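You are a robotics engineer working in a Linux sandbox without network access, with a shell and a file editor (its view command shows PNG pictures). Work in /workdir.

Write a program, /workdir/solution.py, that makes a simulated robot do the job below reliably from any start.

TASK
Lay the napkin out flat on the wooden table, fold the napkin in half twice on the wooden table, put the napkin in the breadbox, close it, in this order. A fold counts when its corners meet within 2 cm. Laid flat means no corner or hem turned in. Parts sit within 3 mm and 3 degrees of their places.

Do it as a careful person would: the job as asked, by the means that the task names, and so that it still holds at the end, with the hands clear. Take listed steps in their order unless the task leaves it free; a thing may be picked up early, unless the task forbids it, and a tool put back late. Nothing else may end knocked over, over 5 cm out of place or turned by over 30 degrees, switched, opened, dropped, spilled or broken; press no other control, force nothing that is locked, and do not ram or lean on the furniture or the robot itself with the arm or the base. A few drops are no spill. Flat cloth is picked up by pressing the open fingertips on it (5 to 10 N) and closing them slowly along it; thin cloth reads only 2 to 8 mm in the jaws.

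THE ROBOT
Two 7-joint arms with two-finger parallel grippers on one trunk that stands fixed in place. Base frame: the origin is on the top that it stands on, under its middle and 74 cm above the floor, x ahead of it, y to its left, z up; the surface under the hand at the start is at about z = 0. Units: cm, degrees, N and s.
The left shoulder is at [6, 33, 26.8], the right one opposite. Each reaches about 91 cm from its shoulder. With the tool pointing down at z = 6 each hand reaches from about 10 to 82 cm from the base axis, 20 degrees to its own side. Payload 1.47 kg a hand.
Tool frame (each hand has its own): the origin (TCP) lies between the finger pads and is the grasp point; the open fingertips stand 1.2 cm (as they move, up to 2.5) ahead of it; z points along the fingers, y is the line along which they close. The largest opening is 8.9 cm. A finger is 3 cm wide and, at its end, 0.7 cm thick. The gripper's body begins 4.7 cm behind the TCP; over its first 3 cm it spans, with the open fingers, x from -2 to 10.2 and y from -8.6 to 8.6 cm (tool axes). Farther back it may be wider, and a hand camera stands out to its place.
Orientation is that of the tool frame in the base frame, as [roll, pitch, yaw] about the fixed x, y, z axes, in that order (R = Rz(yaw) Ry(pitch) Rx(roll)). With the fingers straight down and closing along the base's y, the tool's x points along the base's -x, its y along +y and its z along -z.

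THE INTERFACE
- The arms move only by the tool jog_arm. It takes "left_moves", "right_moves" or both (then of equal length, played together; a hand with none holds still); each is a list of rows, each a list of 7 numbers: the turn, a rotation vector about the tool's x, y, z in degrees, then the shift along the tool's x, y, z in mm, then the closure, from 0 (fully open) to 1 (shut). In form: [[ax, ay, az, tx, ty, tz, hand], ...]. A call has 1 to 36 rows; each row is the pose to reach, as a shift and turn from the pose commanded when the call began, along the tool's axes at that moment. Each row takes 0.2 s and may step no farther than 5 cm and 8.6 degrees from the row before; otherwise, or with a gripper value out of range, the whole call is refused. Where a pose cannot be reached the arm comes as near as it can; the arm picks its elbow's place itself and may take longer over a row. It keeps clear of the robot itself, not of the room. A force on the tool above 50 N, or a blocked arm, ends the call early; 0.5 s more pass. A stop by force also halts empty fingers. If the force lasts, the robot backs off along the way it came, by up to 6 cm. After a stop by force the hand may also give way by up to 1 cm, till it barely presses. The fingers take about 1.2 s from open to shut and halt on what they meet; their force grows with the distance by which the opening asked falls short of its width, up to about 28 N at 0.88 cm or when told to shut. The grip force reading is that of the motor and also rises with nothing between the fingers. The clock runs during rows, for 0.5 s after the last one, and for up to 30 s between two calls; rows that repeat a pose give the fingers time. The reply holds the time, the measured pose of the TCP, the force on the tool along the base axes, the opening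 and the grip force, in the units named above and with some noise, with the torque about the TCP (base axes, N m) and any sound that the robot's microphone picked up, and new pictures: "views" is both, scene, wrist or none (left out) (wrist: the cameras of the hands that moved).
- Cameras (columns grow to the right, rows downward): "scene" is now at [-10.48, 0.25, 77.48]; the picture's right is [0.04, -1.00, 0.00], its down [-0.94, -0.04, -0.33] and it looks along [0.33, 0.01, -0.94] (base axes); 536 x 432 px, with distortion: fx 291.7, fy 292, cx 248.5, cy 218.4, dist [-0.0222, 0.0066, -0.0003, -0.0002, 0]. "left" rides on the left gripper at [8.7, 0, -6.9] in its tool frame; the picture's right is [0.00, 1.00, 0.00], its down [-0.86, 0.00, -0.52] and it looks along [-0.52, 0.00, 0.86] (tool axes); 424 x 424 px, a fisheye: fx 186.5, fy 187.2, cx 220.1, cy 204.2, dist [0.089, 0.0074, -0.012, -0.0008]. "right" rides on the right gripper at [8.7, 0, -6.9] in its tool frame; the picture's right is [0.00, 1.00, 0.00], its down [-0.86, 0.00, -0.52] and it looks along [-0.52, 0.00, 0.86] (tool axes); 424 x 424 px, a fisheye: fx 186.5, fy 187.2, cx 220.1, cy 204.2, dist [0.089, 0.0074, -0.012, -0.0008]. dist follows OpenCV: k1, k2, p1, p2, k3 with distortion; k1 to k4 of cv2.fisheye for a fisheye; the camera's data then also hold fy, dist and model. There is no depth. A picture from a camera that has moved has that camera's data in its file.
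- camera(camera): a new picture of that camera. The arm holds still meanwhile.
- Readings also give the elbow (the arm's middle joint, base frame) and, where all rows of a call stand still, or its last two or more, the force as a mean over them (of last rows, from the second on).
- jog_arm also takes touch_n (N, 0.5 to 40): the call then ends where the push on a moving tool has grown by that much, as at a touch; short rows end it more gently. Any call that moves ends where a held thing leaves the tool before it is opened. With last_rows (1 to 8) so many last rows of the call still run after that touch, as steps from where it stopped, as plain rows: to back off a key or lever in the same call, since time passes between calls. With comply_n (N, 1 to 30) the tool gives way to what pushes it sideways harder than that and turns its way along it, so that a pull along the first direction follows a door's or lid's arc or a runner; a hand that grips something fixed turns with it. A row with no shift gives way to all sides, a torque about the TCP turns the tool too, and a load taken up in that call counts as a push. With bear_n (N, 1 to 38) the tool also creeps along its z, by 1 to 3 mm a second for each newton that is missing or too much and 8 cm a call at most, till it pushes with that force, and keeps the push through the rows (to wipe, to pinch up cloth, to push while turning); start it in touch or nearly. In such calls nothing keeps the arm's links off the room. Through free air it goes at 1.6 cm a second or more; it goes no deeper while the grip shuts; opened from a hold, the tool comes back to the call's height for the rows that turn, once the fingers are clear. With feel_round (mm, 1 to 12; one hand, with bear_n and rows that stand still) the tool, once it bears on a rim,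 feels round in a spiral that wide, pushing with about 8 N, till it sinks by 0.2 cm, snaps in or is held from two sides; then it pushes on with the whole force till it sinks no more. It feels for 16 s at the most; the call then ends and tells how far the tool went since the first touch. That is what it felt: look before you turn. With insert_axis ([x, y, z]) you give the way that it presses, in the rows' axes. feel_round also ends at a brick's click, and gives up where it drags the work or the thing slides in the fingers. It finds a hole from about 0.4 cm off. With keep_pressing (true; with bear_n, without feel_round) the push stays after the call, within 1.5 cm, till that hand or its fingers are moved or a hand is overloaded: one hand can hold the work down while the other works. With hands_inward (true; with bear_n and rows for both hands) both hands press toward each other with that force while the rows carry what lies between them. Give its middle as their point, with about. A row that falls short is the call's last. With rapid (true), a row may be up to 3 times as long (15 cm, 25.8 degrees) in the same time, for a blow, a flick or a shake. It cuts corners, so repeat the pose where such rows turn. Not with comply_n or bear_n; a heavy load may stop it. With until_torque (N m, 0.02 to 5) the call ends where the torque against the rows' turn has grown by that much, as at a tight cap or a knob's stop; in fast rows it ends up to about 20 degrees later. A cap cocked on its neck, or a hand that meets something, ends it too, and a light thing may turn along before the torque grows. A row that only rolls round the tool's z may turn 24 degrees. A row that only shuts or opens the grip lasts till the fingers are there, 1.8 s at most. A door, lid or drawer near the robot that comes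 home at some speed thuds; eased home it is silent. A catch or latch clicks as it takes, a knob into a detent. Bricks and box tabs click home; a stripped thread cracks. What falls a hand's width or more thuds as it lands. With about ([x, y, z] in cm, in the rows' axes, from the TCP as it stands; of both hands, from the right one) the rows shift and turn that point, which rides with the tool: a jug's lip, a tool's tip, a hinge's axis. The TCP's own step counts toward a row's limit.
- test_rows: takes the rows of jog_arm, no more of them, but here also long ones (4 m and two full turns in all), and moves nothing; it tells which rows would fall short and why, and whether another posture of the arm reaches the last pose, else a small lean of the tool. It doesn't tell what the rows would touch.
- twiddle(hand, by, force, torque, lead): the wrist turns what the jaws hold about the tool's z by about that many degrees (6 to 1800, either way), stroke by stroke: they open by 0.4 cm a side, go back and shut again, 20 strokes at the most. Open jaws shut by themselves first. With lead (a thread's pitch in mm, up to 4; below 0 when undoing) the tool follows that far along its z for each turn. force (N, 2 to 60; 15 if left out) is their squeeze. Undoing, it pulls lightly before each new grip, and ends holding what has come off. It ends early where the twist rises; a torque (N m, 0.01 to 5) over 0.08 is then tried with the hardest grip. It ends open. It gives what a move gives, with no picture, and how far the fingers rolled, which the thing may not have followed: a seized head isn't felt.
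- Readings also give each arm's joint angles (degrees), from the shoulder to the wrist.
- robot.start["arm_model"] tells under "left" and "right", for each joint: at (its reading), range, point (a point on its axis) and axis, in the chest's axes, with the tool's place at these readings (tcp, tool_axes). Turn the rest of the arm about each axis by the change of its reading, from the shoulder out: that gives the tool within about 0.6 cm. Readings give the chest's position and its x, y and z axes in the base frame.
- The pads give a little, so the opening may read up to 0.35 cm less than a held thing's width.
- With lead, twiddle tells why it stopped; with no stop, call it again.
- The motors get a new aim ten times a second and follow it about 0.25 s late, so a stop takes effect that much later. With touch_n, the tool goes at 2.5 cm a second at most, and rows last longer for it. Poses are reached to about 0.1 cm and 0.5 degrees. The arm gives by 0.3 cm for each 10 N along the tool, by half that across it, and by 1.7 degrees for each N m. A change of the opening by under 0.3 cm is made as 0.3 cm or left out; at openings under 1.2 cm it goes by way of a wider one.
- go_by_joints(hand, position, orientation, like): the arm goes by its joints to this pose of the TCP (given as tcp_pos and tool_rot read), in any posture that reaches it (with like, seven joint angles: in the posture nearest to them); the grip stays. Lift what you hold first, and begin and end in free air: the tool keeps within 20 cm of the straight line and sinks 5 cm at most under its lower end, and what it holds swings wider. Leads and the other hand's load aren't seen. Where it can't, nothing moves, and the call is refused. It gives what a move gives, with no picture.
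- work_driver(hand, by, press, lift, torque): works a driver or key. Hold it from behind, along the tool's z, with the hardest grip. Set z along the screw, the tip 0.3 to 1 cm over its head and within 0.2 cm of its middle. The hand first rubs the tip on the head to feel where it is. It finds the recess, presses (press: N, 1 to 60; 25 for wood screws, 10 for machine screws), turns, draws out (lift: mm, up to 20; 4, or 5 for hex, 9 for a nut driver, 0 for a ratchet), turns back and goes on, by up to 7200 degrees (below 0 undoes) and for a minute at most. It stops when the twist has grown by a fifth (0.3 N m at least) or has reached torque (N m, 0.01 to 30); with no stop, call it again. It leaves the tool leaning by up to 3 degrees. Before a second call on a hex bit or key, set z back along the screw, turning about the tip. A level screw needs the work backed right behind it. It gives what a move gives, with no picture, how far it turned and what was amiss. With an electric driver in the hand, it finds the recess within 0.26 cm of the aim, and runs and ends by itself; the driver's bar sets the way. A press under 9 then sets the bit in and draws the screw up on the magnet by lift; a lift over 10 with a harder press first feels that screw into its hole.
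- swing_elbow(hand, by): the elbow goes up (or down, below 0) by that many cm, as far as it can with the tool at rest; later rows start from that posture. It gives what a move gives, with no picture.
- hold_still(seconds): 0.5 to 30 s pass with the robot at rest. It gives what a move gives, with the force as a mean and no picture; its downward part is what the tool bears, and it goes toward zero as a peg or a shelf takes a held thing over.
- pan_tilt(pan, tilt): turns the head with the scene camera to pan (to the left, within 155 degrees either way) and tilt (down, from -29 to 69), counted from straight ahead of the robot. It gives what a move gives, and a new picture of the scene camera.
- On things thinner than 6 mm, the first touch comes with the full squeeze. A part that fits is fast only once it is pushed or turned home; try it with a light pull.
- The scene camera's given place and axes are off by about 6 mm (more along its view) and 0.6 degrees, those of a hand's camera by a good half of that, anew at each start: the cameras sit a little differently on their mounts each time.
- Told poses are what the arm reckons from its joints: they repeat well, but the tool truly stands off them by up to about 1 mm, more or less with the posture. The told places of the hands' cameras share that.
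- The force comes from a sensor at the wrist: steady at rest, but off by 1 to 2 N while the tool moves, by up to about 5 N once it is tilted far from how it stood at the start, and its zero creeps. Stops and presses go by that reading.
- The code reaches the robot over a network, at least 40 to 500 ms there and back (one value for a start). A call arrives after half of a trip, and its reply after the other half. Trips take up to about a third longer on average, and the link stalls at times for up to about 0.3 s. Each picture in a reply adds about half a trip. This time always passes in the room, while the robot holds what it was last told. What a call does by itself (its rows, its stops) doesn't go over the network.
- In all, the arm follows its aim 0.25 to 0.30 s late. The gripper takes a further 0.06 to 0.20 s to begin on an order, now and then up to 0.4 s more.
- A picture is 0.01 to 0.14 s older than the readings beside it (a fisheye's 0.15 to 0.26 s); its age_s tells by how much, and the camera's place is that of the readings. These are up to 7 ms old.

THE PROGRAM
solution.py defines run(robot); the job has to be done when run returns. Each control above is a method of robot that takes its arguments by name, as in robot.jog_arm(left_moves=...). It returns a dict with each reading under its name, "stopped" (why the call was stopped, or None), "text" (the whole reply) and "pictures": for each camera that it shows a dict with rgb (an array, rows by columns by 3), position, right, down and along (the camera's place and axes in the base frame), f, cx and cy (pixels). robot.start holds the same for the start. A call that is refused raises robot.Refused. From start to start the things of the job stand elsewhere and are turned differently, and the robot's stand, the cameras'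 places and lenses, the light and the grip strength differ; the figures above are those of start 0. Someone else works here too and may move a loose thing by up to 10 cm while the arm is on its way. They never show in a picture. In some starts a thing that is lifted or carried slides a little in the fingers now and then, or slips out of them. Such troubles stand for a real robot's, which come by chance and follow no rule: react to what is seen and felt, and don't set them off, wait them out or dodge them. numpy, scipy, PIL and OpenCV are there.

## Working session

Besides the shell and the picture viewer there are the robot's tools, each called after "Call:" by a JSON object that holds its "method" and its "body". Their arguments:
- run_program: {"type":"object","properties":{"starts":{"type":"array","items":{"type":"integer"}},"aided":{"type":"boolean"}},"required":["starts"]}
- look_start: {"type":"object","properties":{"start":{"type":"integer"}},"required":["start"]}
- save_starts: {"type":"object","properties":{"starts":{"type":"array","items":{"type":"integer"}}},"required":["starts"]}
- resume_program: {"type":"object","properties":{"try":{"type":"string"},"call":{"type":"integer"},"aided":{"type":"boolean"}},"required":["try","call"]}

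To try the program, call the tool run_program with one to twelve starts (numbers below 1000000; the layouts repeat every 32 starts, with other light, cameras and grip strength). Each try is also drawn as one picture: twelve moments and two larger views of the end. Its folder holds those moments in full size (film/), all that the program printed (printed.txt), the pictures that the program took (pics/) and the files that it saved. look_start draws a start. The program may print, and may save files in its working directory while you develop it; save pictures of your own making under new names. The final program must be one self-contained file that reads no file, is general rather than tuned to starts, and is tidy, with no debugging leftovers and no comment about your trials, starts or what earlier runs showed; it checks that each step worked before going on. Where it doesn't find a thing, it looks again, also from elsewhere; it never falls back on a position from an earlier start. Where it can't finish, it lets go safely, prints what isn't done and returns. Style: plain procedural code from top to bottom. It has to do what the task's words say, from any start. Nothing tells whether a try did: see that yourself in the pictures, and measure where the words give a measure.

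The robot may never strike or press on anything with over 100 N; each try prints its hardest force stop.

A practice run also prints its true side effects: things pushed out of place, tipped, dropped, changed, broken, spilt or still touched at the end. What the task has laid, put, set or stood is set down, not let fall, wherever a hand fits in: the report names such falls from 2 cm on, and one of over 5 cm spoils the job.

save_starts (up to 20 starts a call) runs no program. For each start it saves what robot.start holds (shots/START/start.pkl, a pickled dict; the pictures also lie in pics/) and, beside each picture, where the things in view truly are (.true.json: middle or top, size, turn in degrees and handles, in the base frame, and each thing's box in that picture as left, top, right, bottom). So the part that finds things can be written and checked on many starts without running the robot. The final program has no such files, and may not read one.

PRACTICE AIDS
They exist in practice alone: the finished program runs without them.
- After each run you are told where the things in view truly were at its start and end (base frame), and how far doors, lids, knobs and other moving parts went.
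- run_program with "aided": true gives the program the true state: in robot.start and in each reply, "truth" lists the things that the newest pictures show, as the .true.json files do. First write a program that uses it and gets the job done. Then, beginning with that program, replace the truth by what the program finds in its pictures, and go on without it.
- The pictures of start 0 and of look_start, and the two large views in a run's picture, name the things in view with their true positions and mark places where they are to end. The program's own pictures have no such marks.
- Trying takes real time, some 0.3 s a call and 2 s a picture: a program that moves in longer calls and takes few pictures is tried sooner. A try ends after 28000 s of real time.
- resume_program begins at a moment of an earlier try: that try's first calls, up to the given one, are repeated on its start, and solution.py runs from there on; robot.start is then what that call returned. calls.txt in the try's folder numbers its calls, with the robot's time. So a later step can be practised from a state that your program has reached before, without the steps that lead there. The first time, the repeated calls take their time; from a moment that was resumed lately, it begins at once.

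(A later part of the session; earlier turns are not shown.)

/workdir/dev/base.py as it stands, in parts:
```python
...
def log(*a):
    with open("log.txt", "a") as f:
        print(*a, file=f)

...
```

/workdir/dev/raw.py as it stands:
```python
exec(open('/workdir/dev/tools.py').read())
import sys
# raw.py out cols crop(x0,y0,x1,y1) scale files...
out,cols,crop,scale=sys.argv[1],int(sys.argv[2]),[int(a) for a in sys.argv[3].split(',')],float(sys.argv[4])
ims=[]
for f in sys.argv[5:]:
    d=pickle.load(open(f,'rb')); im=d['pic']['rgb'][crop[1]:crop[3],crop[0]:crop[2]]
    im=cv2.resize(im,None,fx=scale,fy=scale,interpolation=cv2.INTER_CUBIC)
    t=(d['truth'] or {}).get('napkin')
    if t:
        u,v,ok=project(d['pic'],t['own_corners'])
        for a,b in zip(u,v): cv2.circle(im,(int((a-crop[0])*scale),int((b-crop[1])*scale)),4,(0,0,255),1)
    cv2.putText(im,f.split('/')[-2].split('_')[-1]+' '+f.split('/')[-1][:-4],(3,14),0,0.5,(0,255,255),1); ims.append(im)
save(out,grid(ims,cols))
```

```bash
cd /workdir/runs; for s in 14 56 58; do echo "== $s"; grep -B7 -A3 "was refused" 057_start$s/log.txt | cut -c1-420; done | head -60; echo; grep -B8 -A6 "59 N" 057_start62/log.txt | cut -c1-700
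```

```text
== 14
-> spread 0.71 -1 {'right': (array([43.35274691, -0.03462028]), -64.68735994388938), 'left': (array([16.39872422, -4.22583459]), -104.600547088512)}
     press right -0.08 z 2.62 left -0.78 z 2.57
     press right -0.21 z 2.62 left -0.53 z 2.53
     press right -0.03 z 2.63 left -0.11 z 2.50
[gathered] call=122 t=248.6 real=1098
     right [41.8  3.8  2.7 25.4 -0.5  0.2] force=[0.7, -2.0, 7.4] moment=[-0.07, 0.06, 0.02] grip_width=0.32 elbow=[20.51, -22.61, 50.6]
     left [  17.5   -0.6    2.6 -194.7   -0.4   -1.1] force=[-1.0, -2.3, 7.4] moment=[0.09, 0.03, 0.02] grip_width=0.51 elbow=[8.49, 26.0, 55.58]
   TROUBLE: a move was refused (row 1 steps farther than a row can; nothing moved)
   SHORT right 1.4250614021858847 [ 40.2  17.4  31.7 -31.4  -4.7  -8.9] [ 39.6  18.7  32.1 -31.6  -4.9 -10.4] ["right hand out of reach, approached as far as the arm can: row 1 (row 1: the arm can't take that pose from this posture; short by 0.0 cm and 3.0 degrees)", "right joints allow a turn about the tool's z of: [90.0, -290.0]"]
   SHORT right 2.9477279385994897 [ 39.6  10.7  32.1 -31.6  -4.9 -10.4] [ 40.9   8.2  31.3 -31.7  -4.9 -10.5] ["right joints allow a turn about the tool's z of: [90.0, -250.0]"]
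[u07] call=132 t=278.5 real=1311
== 56
   hem? [26.7  2.2] [51.   8.5] 25.0 0.82 0.53
-> spread 0.64 -1 {'right': (array([50.38618794,  9.01735015]), -45.158484495363446), 'left': (array([23.25621978,  2.16671787]), -106.58499889637119)}
     press right 0.37 z 2.70 left -0.96 z 2.57
     press right 0.37 z 2.70 left 0.19 z 2.56
[gathered] call=71 t=148.3 real=579
     right [47.7 12.1  2.8 45.   0.1 -0.5] force=[1.2, -1.9, 8.5] moment=[-0.04, -0.05, 0.0] grip_width=0.64 elbow=[25.0, -18.79, 44.7]
     left [  24.6    5.9    2.7 -196.8   -0.7   -0.5] force=[-0.1, -1.8, 7.9] moment=[-0.06, 0.03, -0.01] grip_width=0.29 elbow=[8.91, 28.7, 56.09]
   TROUBLE: a move was refused (row 1 steps farther than a row can; nothing moved)
   SHORT right 1.5977484157400994 [ 45.6  14.5  33.  -31.9  -2.9  -6.1] [ 45.   15.9  33.4 -31.6  -3.3  -8.3] ["right hand out of reach, approached as far as the arm can: row 1 (row 1: the arm can't take that pose from this posture; short by 0.0 cm and 5.0 degrees)", "right joints allow a turn about the tool's z of: [90.0, -270.0]"]
   SHORT right 3.392653828494735 [ 45.    7.9  33.4 -31.6  -3.3  -8.3] [ 46.4   4.9  32.5 -31.6  -3.3  -8.4] ["right joints allow a turn about the tool's z of: [100.0, -250.0]"]
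[u05] call=82 t=177.0 real=739
== 58
-> spread 0.72 -1 {'right': (array([50.84354998,  7.41446227]), -34.41457653843091), 'left': (array([21.91274892,  2.19370582]), -97.19196202191348)}
     press right 1.22 z 2.51 left 0.37 z 2.61
     press right 1.06 z 2.47 left 0.55 z 2.65
     press right -0.27 z 2.49 left -0.23 z 2.66
[gathered] call=101 t=230.9 real=997
     right [47.8  9.8  2.6 55.5  1.6 -1.7] force=[1.7, -2.1, 8.1] moment=[0.04, 0.04, 0.0] grip_width=0.21 elbow=[25.2, -20.19, 45.61]
     left [  22.5    6.1    2.7 -187.6   -0.3    1.6] force=[-0.8, -2.3, 7.9] moment=[-0.03, -0.09, -0.03] grip_width=0.31 elbow=[8.0, 29.8, 56.28]
   TROUBLE: a move was refused (row 1 steps farther than a row can; nothing moved)
   SHORT right 1.528070678993611 [ 46.   13.1  32.9 -31.   -2.4  -4.9] [ 45.4  14.4  33.2 -29.9  -2.4  -7. ] ["right hand out of reach, approached as far as the arm can: row 1 (row 1: the arm can't take that pose from this posture; short by 0.0 cm and 5.0 degrees)", "right joints allow a turn about the tool's z of: [100.0, -270.0]"]
   SHORT right 3.2167841083914834 [ 45.4   6.4  33.2 -29.9  -2.4  -7. ] [ 46.8   3.6  32.4 -29.9  -2.5  -7.1] ["right joints allow a turn about the tool's z of: [100.0, -250.0]"]
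[u07] call=111 t=261.4 real=1201

     left [ 31.2  45.2   2.6 -82.   -0.2  -0. ] force=[2.4, 0.1, 7.7] moment=[0.02, 0.01, 0.0] grip_width=1.04 elbow=[6.8, 33.6, 56.58]
[u06] call=102 t=212.6 real=982
     napkin [[46.1, 4.7, 0.7], [38.0, 11.5, 0.1], [11.8, 10.3, 0.1], [19.3, 10.9, 1.4]] 0.35 4.8 apart [ 7.6 10.6 18.8 26.2 27.5 34.8]
   rect {45: [43.4, 12.5], 135: [10.7, 8.2], -135: [13.2, -4.9], -45: [45.3, -0.1]} yaw 9 sides [33.  13.4 32.5 12.7] short [ 3.8 -1.   1.9  2.6] area 414 dent 2.6
   hem? [34.7 12.8] [10.3  9.1] 24.6 0.28 0.02
   hem? [11.4  0.6] [40.6 -1. ] 29.2 0.1 -0.08
   hem? [45.8  5.3] [19.4 11.2] 27.1 0.45 0.31
-> long way {'right': (array([10.18994447,  6.25915914]), 189.09391976906113), 'left': (array([38.37561547, 10.35930443]), np.float64(39.610399877843484))}
   STOPPED: stopped in row 15 (right hand): the force on the tool passed its limit at 59 N (the readings are from after the stop) (hand on the other arm); the commanded pose is now the measured one ('right', array([28., -0., 14., 48.,  5., -4.]), [6.5, -31.21, 56.5], [41.8, -7.0, 11.1, 140.9, 10.8, 45.7, -3.1])
     press right -0.64 z 2.57 left -0.22 z 2.58
     press right -0.70 z 2.57 left -0.41 z 2.58
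     press right -0.03 z 2.57 left 0.02 z 2.57
[gathered] call=112 t=230.9 real=1056
     right [14.3  7.1  2.7 99.3 -2.  -0.5] force=[-3.0, -1.1, 10.1] moment=[-0.07, -0.16, -0.01] grip_width=0.56 elbow=[8.61, -22.39, 54.5]
     left [ 35.4   7.7   2.6 -50.    0.2   0.9] force=[2.0, 1.1, 7.2] moment=[0.02, 0.01, -0.02] grip_width=0.48 elbow=[13.2, 26.9, 55.0]
```

```bash
cd /workdir/runs; for d in 054_* 057_*; do grep -h -E "== true (hover left|pinched left)|== A[hde] " $d/log.txt | sed "s/^/${d#*start} /; s/call [0-9]* //" | cut -c1-150; done; grep -h -E "== C[phde]" 057_start39/log.txt
```

```text
0   == true hover left w 5.21 off +0.64 long 34.3 k +1.0 | right w 5.15 off -0.03 long 34.1 k +0.8 |
0   == true pinched left w 1.01 off +0.61 long 30.2 k +0.4 | right w 0.2 off +0.06 long 29.5 k +0.4 |
0   == Ah w 0.2 0.2 k0 [58.6  3.2  1.4] rel0 [[-1.0, 34.1, 1.7], [-3.0, 32.9, 0.2], [-1.3, -0.4, -0.3]] top 19.0 max 34.6
0   == Ad w 0.2 0.2 k0 [34.6  4.6  1. ] rel0 [[17.9, 29.2, -0.8], [18.5, 28.7, -0.9], [0.2, -0.4, -0.7]] top 2.8 max 34.5
0   == Ae w 8.88 8.88 k0 [34.6  4.8  1. ] rel0 [[17.9, 29.3, -0.9], [18.6, 28.7, -0.9], [0.2, -0.4, -0.7]] top 1.4 max 34.6
12   == true hover left w 5.21 off +0.10 long 34.0 k -0.1 | right w 5.21 off +0.21 long 34.3 k -0.8 |
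12   == true pinched left w 0.2 off +0.10 long 29.2 k -0.2 | right w 0.2 off +0.17 long 29.3 k -0.4 |
12   == Ah w 0.2 0.2 k0 [59.7  6.7  2.6] rel0 [[0.5, 3.1, 0.3], [1.8, 33.0, -1.3], [1.4, 32.6, -0.3]] top 18.3 max 33.1
12   == Ad w 0.2 0.2 k0 [36.3  8.2  0.1] rel0 [[-1.6, 9.9, 0.0], [19.8, 28.2, 0.2], [19.4, 27.9, 0.3]] top 2.6 max 34.5
12   == Ae w 8.88 8.88 k0 [36.2  8.2  0.1] rel0 [[-1.7, 9.9, 0.0], [19.9, 28.2, 0.2], [19.5, 27.8, 0.3]] top 1.9 max 34.5
14   == true hover left w 5.21 off +0.10 long 34.5 k -0.1 | right w 5.21 off +0.05 long 33.1 k +0.5 |
14   == true pinched left w 0.32 off +0.55 long 30.9 k +0.0 | right w 0.19 off +0.28 long 28.5 k +0.7 |
14   == Ah w 0.19 0.19 k0 [57.5 37.8  1.4] rel0 [[-0.4, 0.0, -0.1], [-1.1, -34.3, -0.3], [1.2, -33.9, 0.3]] top 18.4 max 34.3
14   == Ad w 0.19 0.19 k0 [54.1 32.4  0.4] rel0 [[-0.2, 1.0, -0.3], [-19.3, -27.9, -0.3], [-19.9, -27.5, 0.9]] top 2.3 max 34.7
14   == Ae w 8.88 8.88 k0 [54.1 32.4  0.4] rel0 [[-0.2, 1.0, -0.3], [-19.3, -27.9, -0.3], [-19.9, -27.5, 0.9]] top 1.3 max 34.7
15   == true hover left w 5.21 off -0.06 long 34.5 k -0.7 | right w 5.16 off +0.19 long 33.5 k -1.6 |
15   == true pinched left w 0.19 off +0.13 long 28.8 k +0.1 | right w 0.24 off -0.34 long 28.0 k -0.3 |
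15   == Ah w 0.19 0.19 k0 [57.3 36.   2.9] rel0 [[-1.3, -32.5, -0.3], [-0.9, -30.7, -1.3], [-1.6, -2.7, 1.0]] top 18.5 max 32.5
15   == Ad w 0.19 0.19 k0 [52.7 33.1  0.1] rel0 [[-18.9, -28.3, 0.0], [-17.9, -26.9, 0.0], [-9.7, 0.5, 0.5]] top 2.6 max 34.0
15   == Ae w 8.88 8.83 k0 [51.9 34.5  0.1] rel0 [[-17.7, -29.2, 0.0], [-16.8, -28.0, 0.0], [-9.4, -0.5, 0.3]] top 2.3 max 34.1
16   == true hover left w 5.15 off +0.32 long 34.6 k +0.7 | right w 5.15 off -0.12 long 34.5 k -1.0 |
16   == true pinched left w 0.81 off -0.28 long 29.0 k -1.0 | right w 0.19 off +0.05 long 31.0 k -1.4 |
16   == Ah w 0.25 0.19 k0 [58.9  7.1  1. ] rel0 [[-0.1, 0.7, 0.2], [-0.7, 34.4, 1.1], [-0.3, 34.2, 1.5]] top 18.2 max 34.4
16   == Ad w 0.25 0.19 k0 [35.8  7.9  0.1] rel0 [[0.2, 0.5, 0.0], [18.2, 29.7, 0.0], [17.7, 29.3, 0.4]] top 2.3 max 34.8
16   == Ae w 8.87 8.87 k0 [35.9  8.1  0.1] rel0 [[0.2, 0.4, 0.0], [17.7, 29.9, 0.0], [17.1, 29.8, 0.4]] top 2.0 max 34.7
18   == true hover left w 5.21 off +0.11 long 33.8 k -0.7 | right w 5.15 off +0.03 long 34.3 k -0.2 |
18   == true pinched left w 0.33 off +0.08 long 29.9 k -0.6 | right w 0.26 off +0.39 long 29.6 k -1.0 |
18   == Ah w 0.17 0.23 k0 [62.2  7.5  2.5] rel0 [[-0.4, 0.3, -0.9], [1.6, 33.2, -1.2], [3.0, 31.9, 0.5]] top 18.6 max 33.3
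18   == Ad w 0.17 0.26 k0 [37.2  9.1  0.2] rel0 [[0.9, -0.1, -0.1], [19.8, 28.0, -0.1], [18.1, 28.6, 0.6]] top 2.3 max 34.3
18   == Ae w 8.88 8.88 k0 [37.2  9.1  0.2] rel0 [[0.9, -0.1, -0.1], [19.6, 28.0, -0.1], [17.8, 28.7, 0.7]] top 2.2 max 34.2
19   == true hover left w 5.21 off -0.12 long 34.4 k +0.2 | right w 5.16 off +0.04 long 34.0 k +0.2 |
19   == true pinched left w 0.4 off +0.34 long 29.9 k +0.9 | right w 0.89 off -0.14 long 28.6 k +1.2 |
21   == true hover left w 5.15 off -0.19 long 34.4 k -1.0 | right w 5.15 off +0.41 long 34.0 k -0.6 |
21   == true pinched left w 0.73 off -0.28 long 29.1 k -1.4 | right w 0.2 off +0.87 long 29.9 k -1.5 |
21   == Ah w 0.2 0.2 k0 [56.5  3.6  2.7] rel0 [[-0.6, 33.5, 0.1], [-1.2, 35.0, -0.9], [-0.4, 1.4, -3.1]] top 18.0 max 35.0
21   == Ad w 0.2 0.2 k0 [34.1  5.3  0.2] rel0 [[18.8, 27.9, 0.0], [19.9, 29.8, -0.1], [3.6, -0.2, 0.0]] top 2.0 max 35.8
21   == Ae w 8.85 8.85 k0 [34.1  5.3  0.3] rel0 [[18.9, 27.9, 0.0], [19.9, 29.8, -0.2], [3.6, -0.2, -0.1]] top 1.5 max 35.8
8   == true hover left w 5.2 off -0.21 long 33.9 k +0.3 | right w 5.2 off -0.25 long 34.0 k -0.5 |
8   == true pinched left w 0.72 off +0.11 long 28.8 k -0.2 | right w 0.36 off +0.20 long 30.5 k -0.3 |
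8   == Ah w 0.24 0.2 k0 [62.6 41.7  1.9] rel0 [[1.9, -1.2, 1.5], [-0.7, -32.4, -0.4], [-1.5, -33.4, -0.3]] top 18.8 max 33.4
8   == Ad w 0.24 0.2 k0 [56.2 37.8  0.1] rel0 [[-0.4, 0.8, 0.4], [-17.7, -28.6, 0.1], [-18.1, -29.1, 0.0]] top 2.8 max 34.7
8   == Ae w 8.88 8.88 k0 [56.2 37.9  0.1] rel0 [[-0.5, 0.7, 0.4], [-17.7, -28.7, 0.1], [-18.1, -29.2, 0.0]] top 1.6 max 34.7
13   == true hover left w 5.21 off +0.10 long 33.8 k -0.1 | right w 5.15 off -0.21 long 34.2 k -0.1 |
13   == true pinched left w 0.2 off +0.37 long 29.1 k -1.2 | right w 0.2 off +0.76 long 29.9 k -0.3 |
13   == true hover left w 5.15 off +0.00 long 34.3 k +0.0 | right w 5.21 off +0.26 long 34.3 k +0.4 |
13   == true pinched left w 0.33 off +0.22 long 29.6 k +0.9 | right w 0.23 off -0.20 long 28.6 k +0.9 |
13   == true hover left w 5.21 off -0.04 long 34.0 k +0.0 | right w 5.21 off +0.21 long 34.1 k +0.0 |
13   == true pinched left w 0.2 off +0.28 long 29.4 k +0.9 | right w 0.4 off +0.04 long 29.1 k +0.9 |
13   == Ah w 0.2 0.2 k0 [64.9  3.4  3.5] rel0 [[-2.2, 33.4, -0.1], [-2.1, 34.6, 1.3], [0.6, 1.0, 0.3]] top 20.5 max 34.7
13   == Ad w 0.2 0.2 k0 [37.4  4.3  0.1] rel0 [[19.7, 28.1, 0.0], [19.3, 29.8, 0.0], [1.0, 1.1, 1.1]] top 2.5 max 35.5
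13   == Ae w 8.88 8.88 k0 [37.4  4.3  0.1] rel0 [[19.8, 27.9, 0.0], [19.4, 29.6, 0.0], [1.0, 1.1, 1.1]] top 1.3 max 35.4
20   == true hover left w 5.16 off -0.43 long 31.8 k -0.3 | right w 5.2 off +0.27 long 34.4 k -0.4 |
20   == true pinched left w 0.2 off +0.70 long 27.1 k +0.7 | right w 0.2 off +0.43 long 29.6 k +0.4 |
20   == Ah w 0.2 0.2 k0 [60.5 38.8  6.7] rel0 [[5.5, -31.3, -3.1], [6.9, -31.7, -1.6], [3.6, 1.5, -1.3]] top 20.4 max 33.4
20   == Ad w 0.2 0.2 k0 [55.3 36.5  1.4] rel0 [[-18.7, -28.5, -1.2], [-18.8, -28.3, -0.5], [-1.1, -0.4, -0.9]] top 2.7 max 34.1
20   == Ae w 8.88 8.88 k0 [55.2 36.5  1.3] rel0 [[-18.6, -28.5, -1.1], [-18.7, -28.3, -0.4], [-1.0, -0.5, -0.9]] top 2.2 max 34.1
22   == true hover left w 5.15 off +0.17 long 33.8 k -0.4 | right w 5.15 off +0.24 long 33.7 k +0.3 |
22   == true pinched left w 0.73 off +0.65 long 30.2 k -0.4 | right w 0.76 off +0.50 long 29.9 k -0.0 |
22   == Ah w 0.2 0.2 k0 [66.1  7.3  4.6] rel0 [[-0.6, 0.6, -3.1], [-2.4, 33.9, -2.4], [-0.5, 33.0, -0.3]] top 19.9 max 34.1
22   == Ad w 0.2 0.2 k0 [37.1  8.7  0.2] rel0 [[3.4, -1.1, -0.1], [20.7, 28.4, 0.3], [18.5, 27.9, 0.7]] top 1.8 max 35.1
22   == Ae w 8.88 8.88 k0 [37.1  8.7  0.2] rel0 [[3.4, -1.1, -0.1], [20.7, 28.3, 0.3], [18.4, 28.0, 0.7]] top 1.1 max 35.1
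33   == true hover left w 5.21 off -0.48 long 33.1 k -0.1 | right w 5.17 off -0.03 long 34.6 k -0.2 |
33   == true pinched left w 0.23 off -0.24 long 28.8 k -0.3 | right w 0.19 off +0.37 long 29.6 k -0.5 |
33   == Ah w 0.23 0.19 k0 [64.4  3.3  4.6] rel0 [[0.0, 34.3, -0.3], [-1.0, 35.5, 0.0], [-0.1, 1.5, -2.8]] top 20.3 max 35.5
33   == Ad w 0.23 0.19 k0 [36.9  4.8  0.2] rel0 [[19.1, 28.4, 0.4], [19.8, 29.9, 0.0], [3.0, -0.1, -0.1]] top 2.1 max 35.9
33   == Ae w 8.89 8.89 k0 [37.1  5.1  0.3] rel0 [[17.9, 29.5, -0.1], [19.5, 29.6, 0.3], [2.7, -0.3, -0.2]] top 1.3 max 35.4
39   == true hover left w 5.19 off +0.06 long 33.4 k -0.8 | right w 5.19 off +0.38 long 34.3 k +0.6 |
39   == true pinched left w 1.17 off +0.42 long 29.7 k -0.1 | right w 0.24 off +0.16 long 28.6 k +1.1 |
39   == Ah w 1.17 0.24 k0 [64.5 37.   4.9] rel0 [[-0.8, -0.5, -2.0], [-1.6, -34.7, -0.3], [-0.5, -32.6, 0.2]] top 20.5 max 34.7
39   == Ad w 1.17 0.24 k0 [55.4 32.6  0.8] rel0 [[1.6, -1.1, -0.7], [-19.4, -29.0, -0.7], [-18.8, -27.5, -0.6]] top 2.4 max 34.9
39   == Ae w 8.88 8.88 k0 [54.6 33.3  1. ] rel0 [[1.6, -1.0, -0.9], [-18.4, -29.5, -0.9], [-18.6, -27.9, -0.7]] top 2.1 max 34.8
56   == true hover left w 5.2 off +0.02 long 34.0 k +0.7 | right w 5.16 off +0.17 long 33.6 k -0.4 |
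56   == true pinched left w 0.2 off +0.21 long 29.3 k +1.0 | right w 1.12 off -0.04 long 29.5 k -0.0 |
56   == Ah w 0.2 1.12 k0 [63.8 37.8  4.7] rel0 [[-0.8, -1.1, -1.1], [-1.5, -33.8, -1.3], [1.4, -34.2, 0.0]] top 20.4 max 34.2
56   == Ad w 0.2 1.08 k0 [55.8 33.7  0.1] rel0 [[0.8, -1.4, 0.0], [-17.7, -29.8, 0.0], [-18.5, -28.9, 0.4]] top 2.4 max 34.7
56   == Ae w 8.88 8.88 k0 [55.7 33.3  0.2] rel0 [[0.7, -1.3, -0.1], [-18.6, -29.3, -0.1], [-19.3, -28.3, 0.3]] top 1.4 max 34.7
58   == true hover left w 5.2 off -0.15 long 34.6 k +0.7 | right w 5.15 off +0.01 long 33.2 k -2.0 |
58   == true pinched left w 0.21 off +0.35 long 29.8 k +1.0 | right w 0.36 off +0.05 long 28.8 k -1.9 |
58   == Ah w 0.21 0.31 k0 [61.6  3.9  2.3] rel0 [[2.1, 33.9, 1.0], [3.9, 34.3, 2.2], [4.1, -0.1, 2.1]] top 20.2 max 34.6
58   == Ad w 0.21 0.36 k0 [40.5  6.2  0.1] rel0 [[16.4, 27.1, 0.0], [15.9, 27.5, 0.3], [-3.4, -1.1, 0.1]] top 2.5 max 34.5
58   == Ae w 8.89 8.84 k0 [40.4  6.2  0.1] rel0 [[16.5, 27.0, 0.0], [16.0, 27.4, 0.3], [-3.7, -1.1, 0.0]] top 1.7 max 34.6
  == Cp call 193 w 0.72 1.11 k0 [55.9  8.6  0.9] rel0 [[0.4, -0.8, -0.6], [0.4, -0.2, -0.8], [-1.6, -0.7, -0.7]] top 2.6 max 2.1
  == Ch call 195 w 0.24 1.08 k0 [ 66.  -20.8   3.7] rel0 [[-0.8, -0.6, -0.8], [-0.5, -1.4, -0.9], [-1.0, -1.1, 0.8]] top 20.2 max 1.8
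  == Cd call 197 w 0.24 1.08 k0 [ 42.7 -20.7   2. ] rel0 [[0.4, 0.8, 0.3], [8.3, -1.2, -1.0], [6.5, -1.4, -1.0]] top 4.0 max 8.4
  == Ce call 204 w 6.72 8.88 k0 [ 38.1 -22.9   2.1] rel0 [[0.9, 0.7, -0.1], [8.7, -2.2, -1.0], [6.9, -2.2, -1.0]] top 4.4 max 9.0
```

```bash
cd /workdir/runs; cat > /tmp/cb.py <<'EOF'
import re,sys,glob,ast
import numpy as np
for b in sys.argv[1:]:
  rows=[]
  for d in sorted(glob.glob(b+'_*')):
    L=open(d+'/log.txt').read().split('\n'); act=None; last=None; comb='HIGH'; 
    for i,l in enumerate(L):
        if l.startswith('-> '):
            w=l.split(); act=w[1]+(w[3] if w[1]=='spread' else ''); comb='HIGH'; before=last; bad=''
        if l.startswith('   comb'): comb=l.split()[2]
        if 'TROUBLE' in l and act: bad='T'
        m=re.match(r'\s+napkin (\[\[.*?\]\]) ([\d.]+) ([\d.]+) apart \[(.*)\]',l)
        if m and re.match(r'\[u',L[i-1]):
            last=float(m.group(2))
            if act and act not in('drape','square'):
                ap=np.array(m.group(4).split(),float)
                rows.append((act,comb,f"{before}>{last}{bad}{'*' if ap[0]>32.8 and last>0.96 else ''}"))
            act=None
  for k in sorted({r[:2] for r in rows}): print(b,k,' '.join(r[2] for r in rows if r[:2]==k))
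EOF
python /tmp/cb.py 054 057
```

```text
054 ('long', 'HIGH') 0.43>0.54 0.45>0.62 0.35>0.54 0.31>0.56 0.38>0.44 0.32>0.5
054 ('open', 'HIGH') 0.93>0.99* 0.96>0.78 0.95>0.99* 0.98>0.97 0.97>0.99 0.99>0.98 0.87>0.97 0.97>0.97 0.97>0.99* 0.91>0.97 0.9>0.96 0.96>0.99 0.99>0.96 0.96>0.92 0.91>0.94 0.94>0.99* 0.92>0.52T
054 ('spread-1', 'HIGH') 0.51>0.77 0.88>0.96 0.37>0.63 0.63>0.7 0.7>0.98 0.42>0.67 0.81>0.98* 0.37>0.61 0.82>0.98* 0.41>0.83 0.83>0.83 0.83>0.84 0.84>0.98* 0.28>0.74 0.36>0.78 0.88>0.96 0.41>0.67 0.67>0.85 0.85>0.98
054 ('spread1', 'HIGH') 0.54>0.67 0.77>0.93 0.62>0.85 0.85>0.88 0.78>0.95 0.67>0.81 0.35>0.87 0.61>0.91 0.54>0.82 0.56>0.63T 0.44>0.9 0.74>0.91 0.5>0.92 0.78>0.88
057 ('long', 'HIGH') 0.39>0.66 0.39>0.42 0.34>0.53 0.32>0.44 0.31>0.48 0.28>0.33 0.35>0.52
057 ('long', 'LOW') 0.41>0.54 0.37>0.56
057 ('open', 'HIGH') 0.95>0.98 0.87>0.98* 0.94>0.98* 0.96>0.97 0.89>0.99* 0.98>0.97 0.97>0.94 0.93>0.96 0.97>0.97*
057 ('open', 'LOW') 0.94>0.95 0.97>0.94 0.98>0.96 0.97>0.96 0.87>0.97 0.95>0.97 0.94>0.98* 0.96>0.97
057 ('spread-1', 'HIGH') 0.82>0.94 0.48>0.28T 0.61>0.89 0.37>0.53 0.64>0.97 0.53>0.52 0.54>0.52 0.31>0.49 0.33>0.76 0.54>0.54 0.63>0.97 0.46>0.59T 0.59>0.61 0.46>0.72 0.37>0.53T 0.71>0.83 0.33>0.35T 0.41>0.75 0.85>0.97 0.39>0.27T 0.4>0.37 0.66>0.96
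057 ('spread-1', 'LOW') 0.85>0.96 0.35>0.63 0.48>0.53 0.49>0.51 0.32>0.24 0.78>0.75 0.75>0.85
057 ('spread1', 'HIGH') 0.66>0.82 0.63>0.63 0.42>0.61 0.53>0.64 0.54>0.87 0.53>0.89 0.76>0.97* 0.44>0.63 0.48>0.63 0.33>0.64 0.72>0.67 0.56>0.78 0.53>0.95 0.47>0.29T 0.53>0.71 0.83>0.93 0.51>0.77 0.77>0.8 0.8>0.78 0.52>0.66
```

```bash
cd /workdir/runs; for s in 20 58 33; do echo "== $s"; grep -B3 -A0 -m1 "DONE 1" 057_start$s/log.txt | cut -c1-260; done; grep -A12 -m1 "== Cd" 057_start39/log.txt | cut -c1-200; cd /workdir; python dev/raw.py /tmp/a.png 4 50,20,370,340 1 runs/057_start39/k*_Bend.pkl runs/057_start39/k*_C*.pkl $(ls runs/057_start20/k*_u08.pkl) $(ls runs/057_start58/k*_u12.pkl) runs/057_start58/k*_Aend.pkl
```

```text
== 20
     corner -135 short 0.32 blunt 0.98
   close {135: [24.0, 42.0], 45: [57.0, 42.8], -45: [57.6, 8.6], -135: [23.4, 8.6]} flaws [0.2  0.38 0.25 0.32] sides [33.  33.4 34.2 34.2] diag [47.24 46.94]
     napkin [[25.0, 42.9, 0.8], [23.1, 8.9, 0.1], [57.5, 8.6, 0.9], [56.8, 42.7, 0.1]] 0.97 1.7 apart [31.8 34.1 34.1 34.4 47.3 47.7]
DONE 1
== 58
     corner -136 short 0.52 blunt 1.16
   close {135: [25.1, 42.0], 45: [59.2, 42.1], -45: [58.2, 7.9], -135: [25.1, 8.7]} flaws [0.28 0.34 0.29 0.52] sides [34.2 33.3 33.2 34.2] diag [46.91 47.01]
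     napkin [[25.1, 10.3, 0.1], [25.0, 42.1, 0.3], [59.6, 42.3, 0.2], [58.3, 7.9, 0.1]] 0.97 1.1 apart [31.8 33.3 34.4 34.6 47.1 47.7]
DONE 1
== 33
     corner -134 short 0.16 blunt 1.16
   close {135: [24.2, 39.5], 45: [57.4, 40.5], -45: [58.6, 6.5], -135: [24.3, 5.9]} flaws [0.5  0.13 0.02 0.16] sides [33.2 33.6 34.3 34. ] diag [47.52 47.16]
     napkin [[58.9, 6.3, 0.2], [57.8, 40.7, 0.1], [24.7, 40.0, 0.7], [24.3, 5.7, 0.1]] 0.98 1.2 apart [33.1 34.3 34.4 34.6 48.  48.4]
DONE 1
  == Cd call 197 w 0.24 1.08 k0 [ 42.7 -20.7   2. ] rel0 [[0.4, 0.8, 0.3], [8.3, -1.2, -1.0], [6.5, -1.4, -1.0]] top 4.0 max 8.4
  == Ce call 204 w 6.72 8.88 k0 [ 38.1 -22.9   2.1] rel0 [[0.9, 0.7, -0.1], [8.7, -2.2, -1.0], [6.9, -2.2, -1.0]] top 4.4 max 9.0
     true breadbox [43.3, -14.0, 2.5] 90.0 0 [0.0, 5.0]
     true breadbox lid [45.2, 66.3, 2.1] -89.0 0 [0.0, 4.2]
   rect {45: [48.2, -7.8], 135: [30.9, -6.0], -135: [29.3, -23.3], -45: [46.5, -24.9]} yaw -5 sides [17.3 17.4 17.3 17.2] short [ 0.3  0.9 -0.3  0.1] area 299 dent 0.9
DONE 0
[u07] call=206 t=422.7 real=1790
     napkin [[38.1, -22.9, 2.1], [39.0, -22.2, 2.0], [46.8, -25.1, 1.1], [45.0, -25.1, 1.1]] 0.23 4.4 apart [1.1 1.8 6.7 7.3 8.4 9. ]
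   rect {45: [48.1, -8.2], 135: [31.5, -6.8], -135: [30.3, -24.8], -45: [46.5, -30.3]} yaw -5 sides [16.6 18.  17.1 22.1] short [ 0.2  1.4 -2.3  3.5] area 301 dent 3.2
-> drape [48.  -8.5] 34
     press left -1.07 z 3.13
     press left -0.48 z 3.10
     press left -0.13 z 3.10
```

View /tmp/a.png

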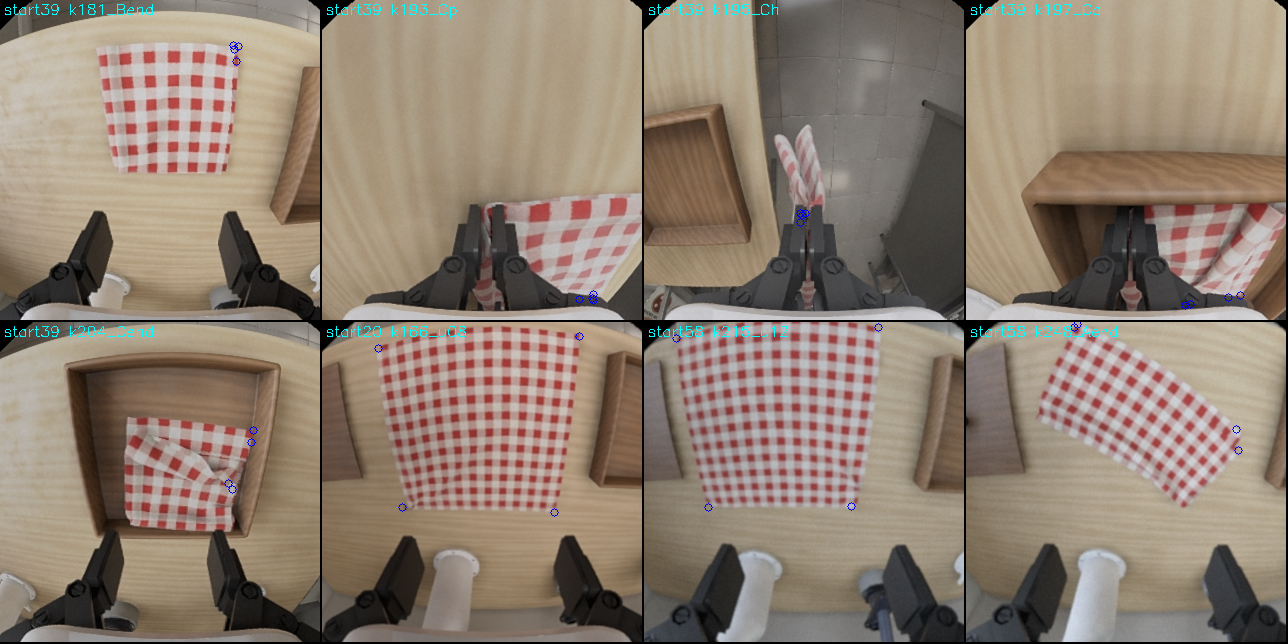

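```bash
cd /workdir/dev; wc -l base.py vis.py vbox.py main.py; cat base.py
```

```text
  239 base.py
  163 vis.py
  139 vbox.py
 1010 main.py
 1551 total
import time
import numpy as np
import cv2
from scipy.spatial.transform import Rotation as Rot

S = {}
np.set_printoptions(suppress=True, linewidth=200)


def log(*a):
    with open("log.txt", "a") as f:
        print(*a, file=f)

HANDS = ("left", "right")
BASE = {"left": np.array([6.0, 33.0]), "right": np.array([6.0, -33.0])}


class Trouble(Exception):
    pass


def unit(deg):
    return np.array([np.cos(np.radians(deg)), np.sin(np.radians(deg))])


def angle(v):
    return float(np.degrees(np.arctan2(v[1], v[0])))


def wrap(a, period=360.0):
    return (a + period / 2) % period - period / 2


def rotation(pose):
    """pose = [x, y, z, cam, tx, ty]: cam is the bearing of the hand's camera from the fingers, (tx, ty) the lean of the hand's top in degrees."""
    lean = Rot.from_rotvec([-pose[5], pose[4], 0.0], degrees=True)
    return (lean * Rot.from_euler("z", pose[3], degrees=True)).as_matrix() @ np.diag([1.0, -1.0, -1.0])


def P(xy, z, cam, lean=(0.0, 0.0)):
    return np.array([xy[0], xy[1], z, cam, lean[0], lean[1]], float)


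def twist(h, xy, cam):
    return wrap(cam - angle(np.asarray(xy[:2]) - BASE[h]))


def note(r):
    S["n"] = S.get("n", -1) + 1
    if "time_s" in r:
        S["last"] = r
    for h in HANDS:
        if h + "_tcp_pos" in r:
            p = np.array(r[h + "_tcp_pos"], float)
            R = Rot.from_euler("xyz", r[h + "_tool_rot"], degrees=True).as_matrix()
            up = -R[:, 2]
            lean = up[:2] / (np.linalg.norm(up[:2]) + 1e-9) * np.degrees(np.arccos(np.clip(up[2], -1, 1)))
            cam = angle(Rot.from_rotvec([lean[1], -lean[0], 0.0], degrees=True).apply(R[:, 0]))
            tw = twist(h, p, cam)
            roll = r[h + "_joint angles"][6] * (1 if h == "left" else -1)
            S[h] = P(p, p[2], angle(p[:2] - BASE[h]) + roll + wrap(tw - roll), lean)
    if "truth" in r:
        tr = r["truth"]
        for t in (tr["things"] if isinstance(tr, dict) else tr):
            S.setdefault("truth", {})[t["name"]] = t
    return r


def begin(robot):
    S["robot"] = robot
    note(robot.start)
    S["grip"] = {h: float(np.clip(1 - robot.start[h + "_grip_width"] / 8.9, 0, 1)) if robot.start[h + "_grip_force"] < 10 else 1.0 for h in HANDS}


def rows_for(h, poses, grips):
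    p0, R0 = S[h][:3], rotation(S[h])
    return [[*map(float, Rot.from_matrix(R0.T @ rotation(q)).as_rotvec(degrees=True)), *map(float, R0.T @ (q[:3] - p0) * 10), float(g)] for q, g in zip(poses, grips)]


def play(paths, grips=None, **kw):
    n = len(next(iter(paths.values())))
    grips = grips or {}
    for i in range(0, n, 36):
        args = {}
        for h, poses in paths.items():
            g = np.broadcast_to(grips.get(h, S["grip"][h]), n)[i:i + 36]
            args[h + "_moves"] = rows_for(h, poses[i:i + 36], g)
            S["grip"][h] = float(g[-1])
        try:
            r = note(S["robot"].jog_arm(**args, views="none", **kw))
        except S["robot"].Refused as e:
            raise Trouble(f"a move was refused ({e})")
        if r["stopped"]:
            if "touch_n" not in kw:
                log("   STOPPED:", r["stopped"], *((h, S[h].round(0), r[h + "_elbow"], r[h + "_joint angles"]) for h in paths))
            break
    for h in paths:
        e = np.linalg.norm(S[h][:3] - paths[h][-1][:3])
        if e > 0.95 and not r["stopped"] and "bear_n" not in kw:
            log("   SHORT", h, e, paths[h][-1].round(1), S[h].round(1), [l for l in r["text"].split("\n") if not l.startswith(("left_", "right_", "chest", "head", "time"))])
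    return r


def between(h, a, b, t, curved):
    q = a + (b - a) * t
    if curved:
        u, v = a[:2] - BASE[h], b[:2] - BASE[h]
        q[:2] = BASE[h] + unit(angle(u) * (1 - t) + angle(v) * t) * (np.linalg.norm(u) * (1 - t) + np.linalg.norm(v) * t)
    return q


def sideways(h):
    """How far the elbow stands to the left of the plane in which the arm reaches out."""
    return (S["last"][h + "_elbow"][:2] - BASE[h]) @ unit(angle(S[h][:2] - BASE[h]) + 90)


def off_the_wall(h, q, aside):
    """Leans the hand away from its base where the elbow, which stands so far aside, would else swing back to the wall behind the table."""
    out = q[:2] - BASE[h]
    way, more = unit(angle(out)), np.arange(0.0, 40.0)
    c, s = unit(-q[4:] @ way - more)
    wr, wz = np.linalg.norm(out) - 24.7 * s - 7.6 * c, q[2] + 24.7 * c - 7.6 * s - 26.8
    d = np.clip(np.hypot(wr, wz), 14, 64.5)
    elbow = 29.8 * np.sin(np.arctan2(wr, wz) - np.arccos((29.8**2 + d * d - 35.1**2) / (2 * 29.8 * d)))
    least = (S.get("edge", 60) - 71.5 + aside * way[1] + 4 * abs(way[1])) / max(way[0], 0.1)
    return q + np.r_[0, 0, 0, 0, way * np.interp(min(least, -7), np.maximum.accumulate(elbow), more)]


def route(goals, step=4.0, turn=7.5, curved=False):
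    """Rows through each hand's poses, played together, none longer than step or turning more than turn."""
    goals = {h: (g if isinstance(g, list) else [g]) for h, g in goals.items()}
    paths = {h: [S[h]] for h in goals}
    for k in range(max(len(g) for g in goals.values())):
        fine = {}
        for h, g in goals.items():
            q = g[min(k, len(g) - 1)].copy()
            q[3] = angle(q[:2] - BASE[h]) + twist(h, q, q[3])
            fine[h] = np.array([paths[h][-1]] + [off_the_wall(h, between(h, paths[h][-1], q, t, curved), sideways(h)) for t in np.arange(1, 21) / 20])
        steps = np.diff(list(fine.values()), axis=1)
        cost = np.maximum(np.linalg.norm(steps[..., :3], axis=2) / step, np.linalg.norm(steps[..., 3:], axis=2) / turn).max(0)
        cost = np.r_[0, np.cumsum(cost + 1e-6)]
        for h in goals:
            paths[h] += [np.array([np.interp(c, cost, col) for col in fine[h].T]) for c in np.linspace(0, cost[-1], int(cost[-1]) + 2)[1:]]
    return {h: p[1:] for h, p in paths.items()}


def move(goals, step=4.0, turn=7.5, curved=False, **kw):
    return play(route(goals, step, turn, curved), **kw)


def shifted(h, dx=0.0, dy=0.0, dz=0.0):
    return S[h] + [dx, dy, dz, 0, 0, 0]


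def closure(width):
    return float(np.clip(1 - width / 8.9, 0, 1))


def show(tag, *hands):
    r = S["last"]
    log(f"[{tag}] call={S['n']} t={r.get('time_s')} real={time.time() - S.setdefault('t0', time.time()):.0f}")
    for h in hands:
        log("    ", h, S[h].round(1), *(f"{k}={r.get(h + '_' + k)}" for k in ("force", "moment", "grip_width", "elbow")))


def nap():
    t = S.get("truth", {}).get("napkin")
    if t:
        k = np.array(t["own_corners"])
        d = np.linalg.norm(k[:, None] - k, axis=2)[np.triu_indices(4, 1)]
        log("     napkin", t["own_corners"], t["lies_open"], t["top_z"], "apart", np.sort(d).round(1))
    return t


def lid_truth():
    for name in ("breadbox", "breadbox lid"):
        t = S.get("truth", {}).get(name)
        if t:
            log("     true", name, t.get("centre"), t.get("yaw"), t.get("tilt"), t.get("foot_top_z"))


def snap(cam, tag="pic"):
    pic = note(S["robot"].camera(camera=cam))["pictures"][cam]
    keep(pic, tag)
    return pic


def keep(pic, tag):
    import pickle
    pickle.dump({"pic": pic, "truth": S.get("truth"), "hands": {h: S[h] for h in HANDS}, "S": {k: S[k] for k in ("mount", "box", "lid", "edge") if k in S}}, open(f"k{S['n']:03d}_{tag}.pkl", "wb"))


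def air(h, xy, z, cam):
    """A pose that leans toward the arm's base as far as its reach needs."""
    out = np.asarray(xy[:2], float) - BASE[h]
    r = np.linalg.norm(out)
    for t in range(0, 85):
        c, s = unit(t)
        if np.hypot(r - 24.7 * s - 7.6 * c, z + 24.7 * c - 7.6 * s - 26.8) < 61:
            break
    return P(xy, z, cam, -out / r * t)


def posture(h, pose):
    """Joint angles near the pose with the elbow straight up."""
    out = pose[:2] - BASE[h]
    r = np.linalg.norm(out)
    t = -pose[4:] @ out / r
    c, s = unit(t)
    wr, wz = r - 24.7 * s - 7.6 * c, pose[2] + 24.7 * c - 7.6 * s - 26.8
    d = np.clip(np.hypot(wr, wz), 14, 64.5)
    j4 = 202.9 - np.degrees(np.arccos((29.8**2 + 35.1**2 - d * d) / (2 * 29.8 * 35.1)))
    j2 = np.degrees(np.arctan2(wr, wz) - np.arccos((29.8**2 + d * d - 35.1**2) / (2 * 29.8 * d))) - 10.2
    side = -1 if h == "left" else 1
    return [float(a) for a in (side * angle(out), j2, 0, j4, 0, 180 - j4 - j2 + t, -side * twist(h, pose, pose[3]))]


def raise_elbows(hands, aside=4):
    """Brings elbows that have wandered aside back up."""
    for h in hands:
        before = sideways(h)
        if abs(before) > aside:
            try:
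                t, p = S["last"]["time_s"], S[h]
                note(S["robot"].swing_elbow(hand=h, by=15))
                log("   elbow", h, round(before, 1), "->", round(sideways(h), 1), "dt", round(S["last"]["time_s"] - t, 1), (S[h] - p).round(1), S["last"]["stopped"])
            except S["robot"].Refused as e:
                log("   elbow refused", h, round(before, 1), e)


def swing(h, pose):
    pose = off_the_wall(h, pose, 0)
    try:
        r = note(S["robot"].go_by_joints(hand=h, position=[float(a) for a in pose[:3]], orientation=[float(a) for a in Rot.from_matrix(rotation(pose)).as_euler("xyz", degrees=True)], like=posture(h, pose)))
        if r["stopped"]:
            log("   swing stopped", r["stopped"])
    except S["robot"].Refused as e:
        log("   swing refused", h, pose.round(1), e)
        move({h: pose})
```

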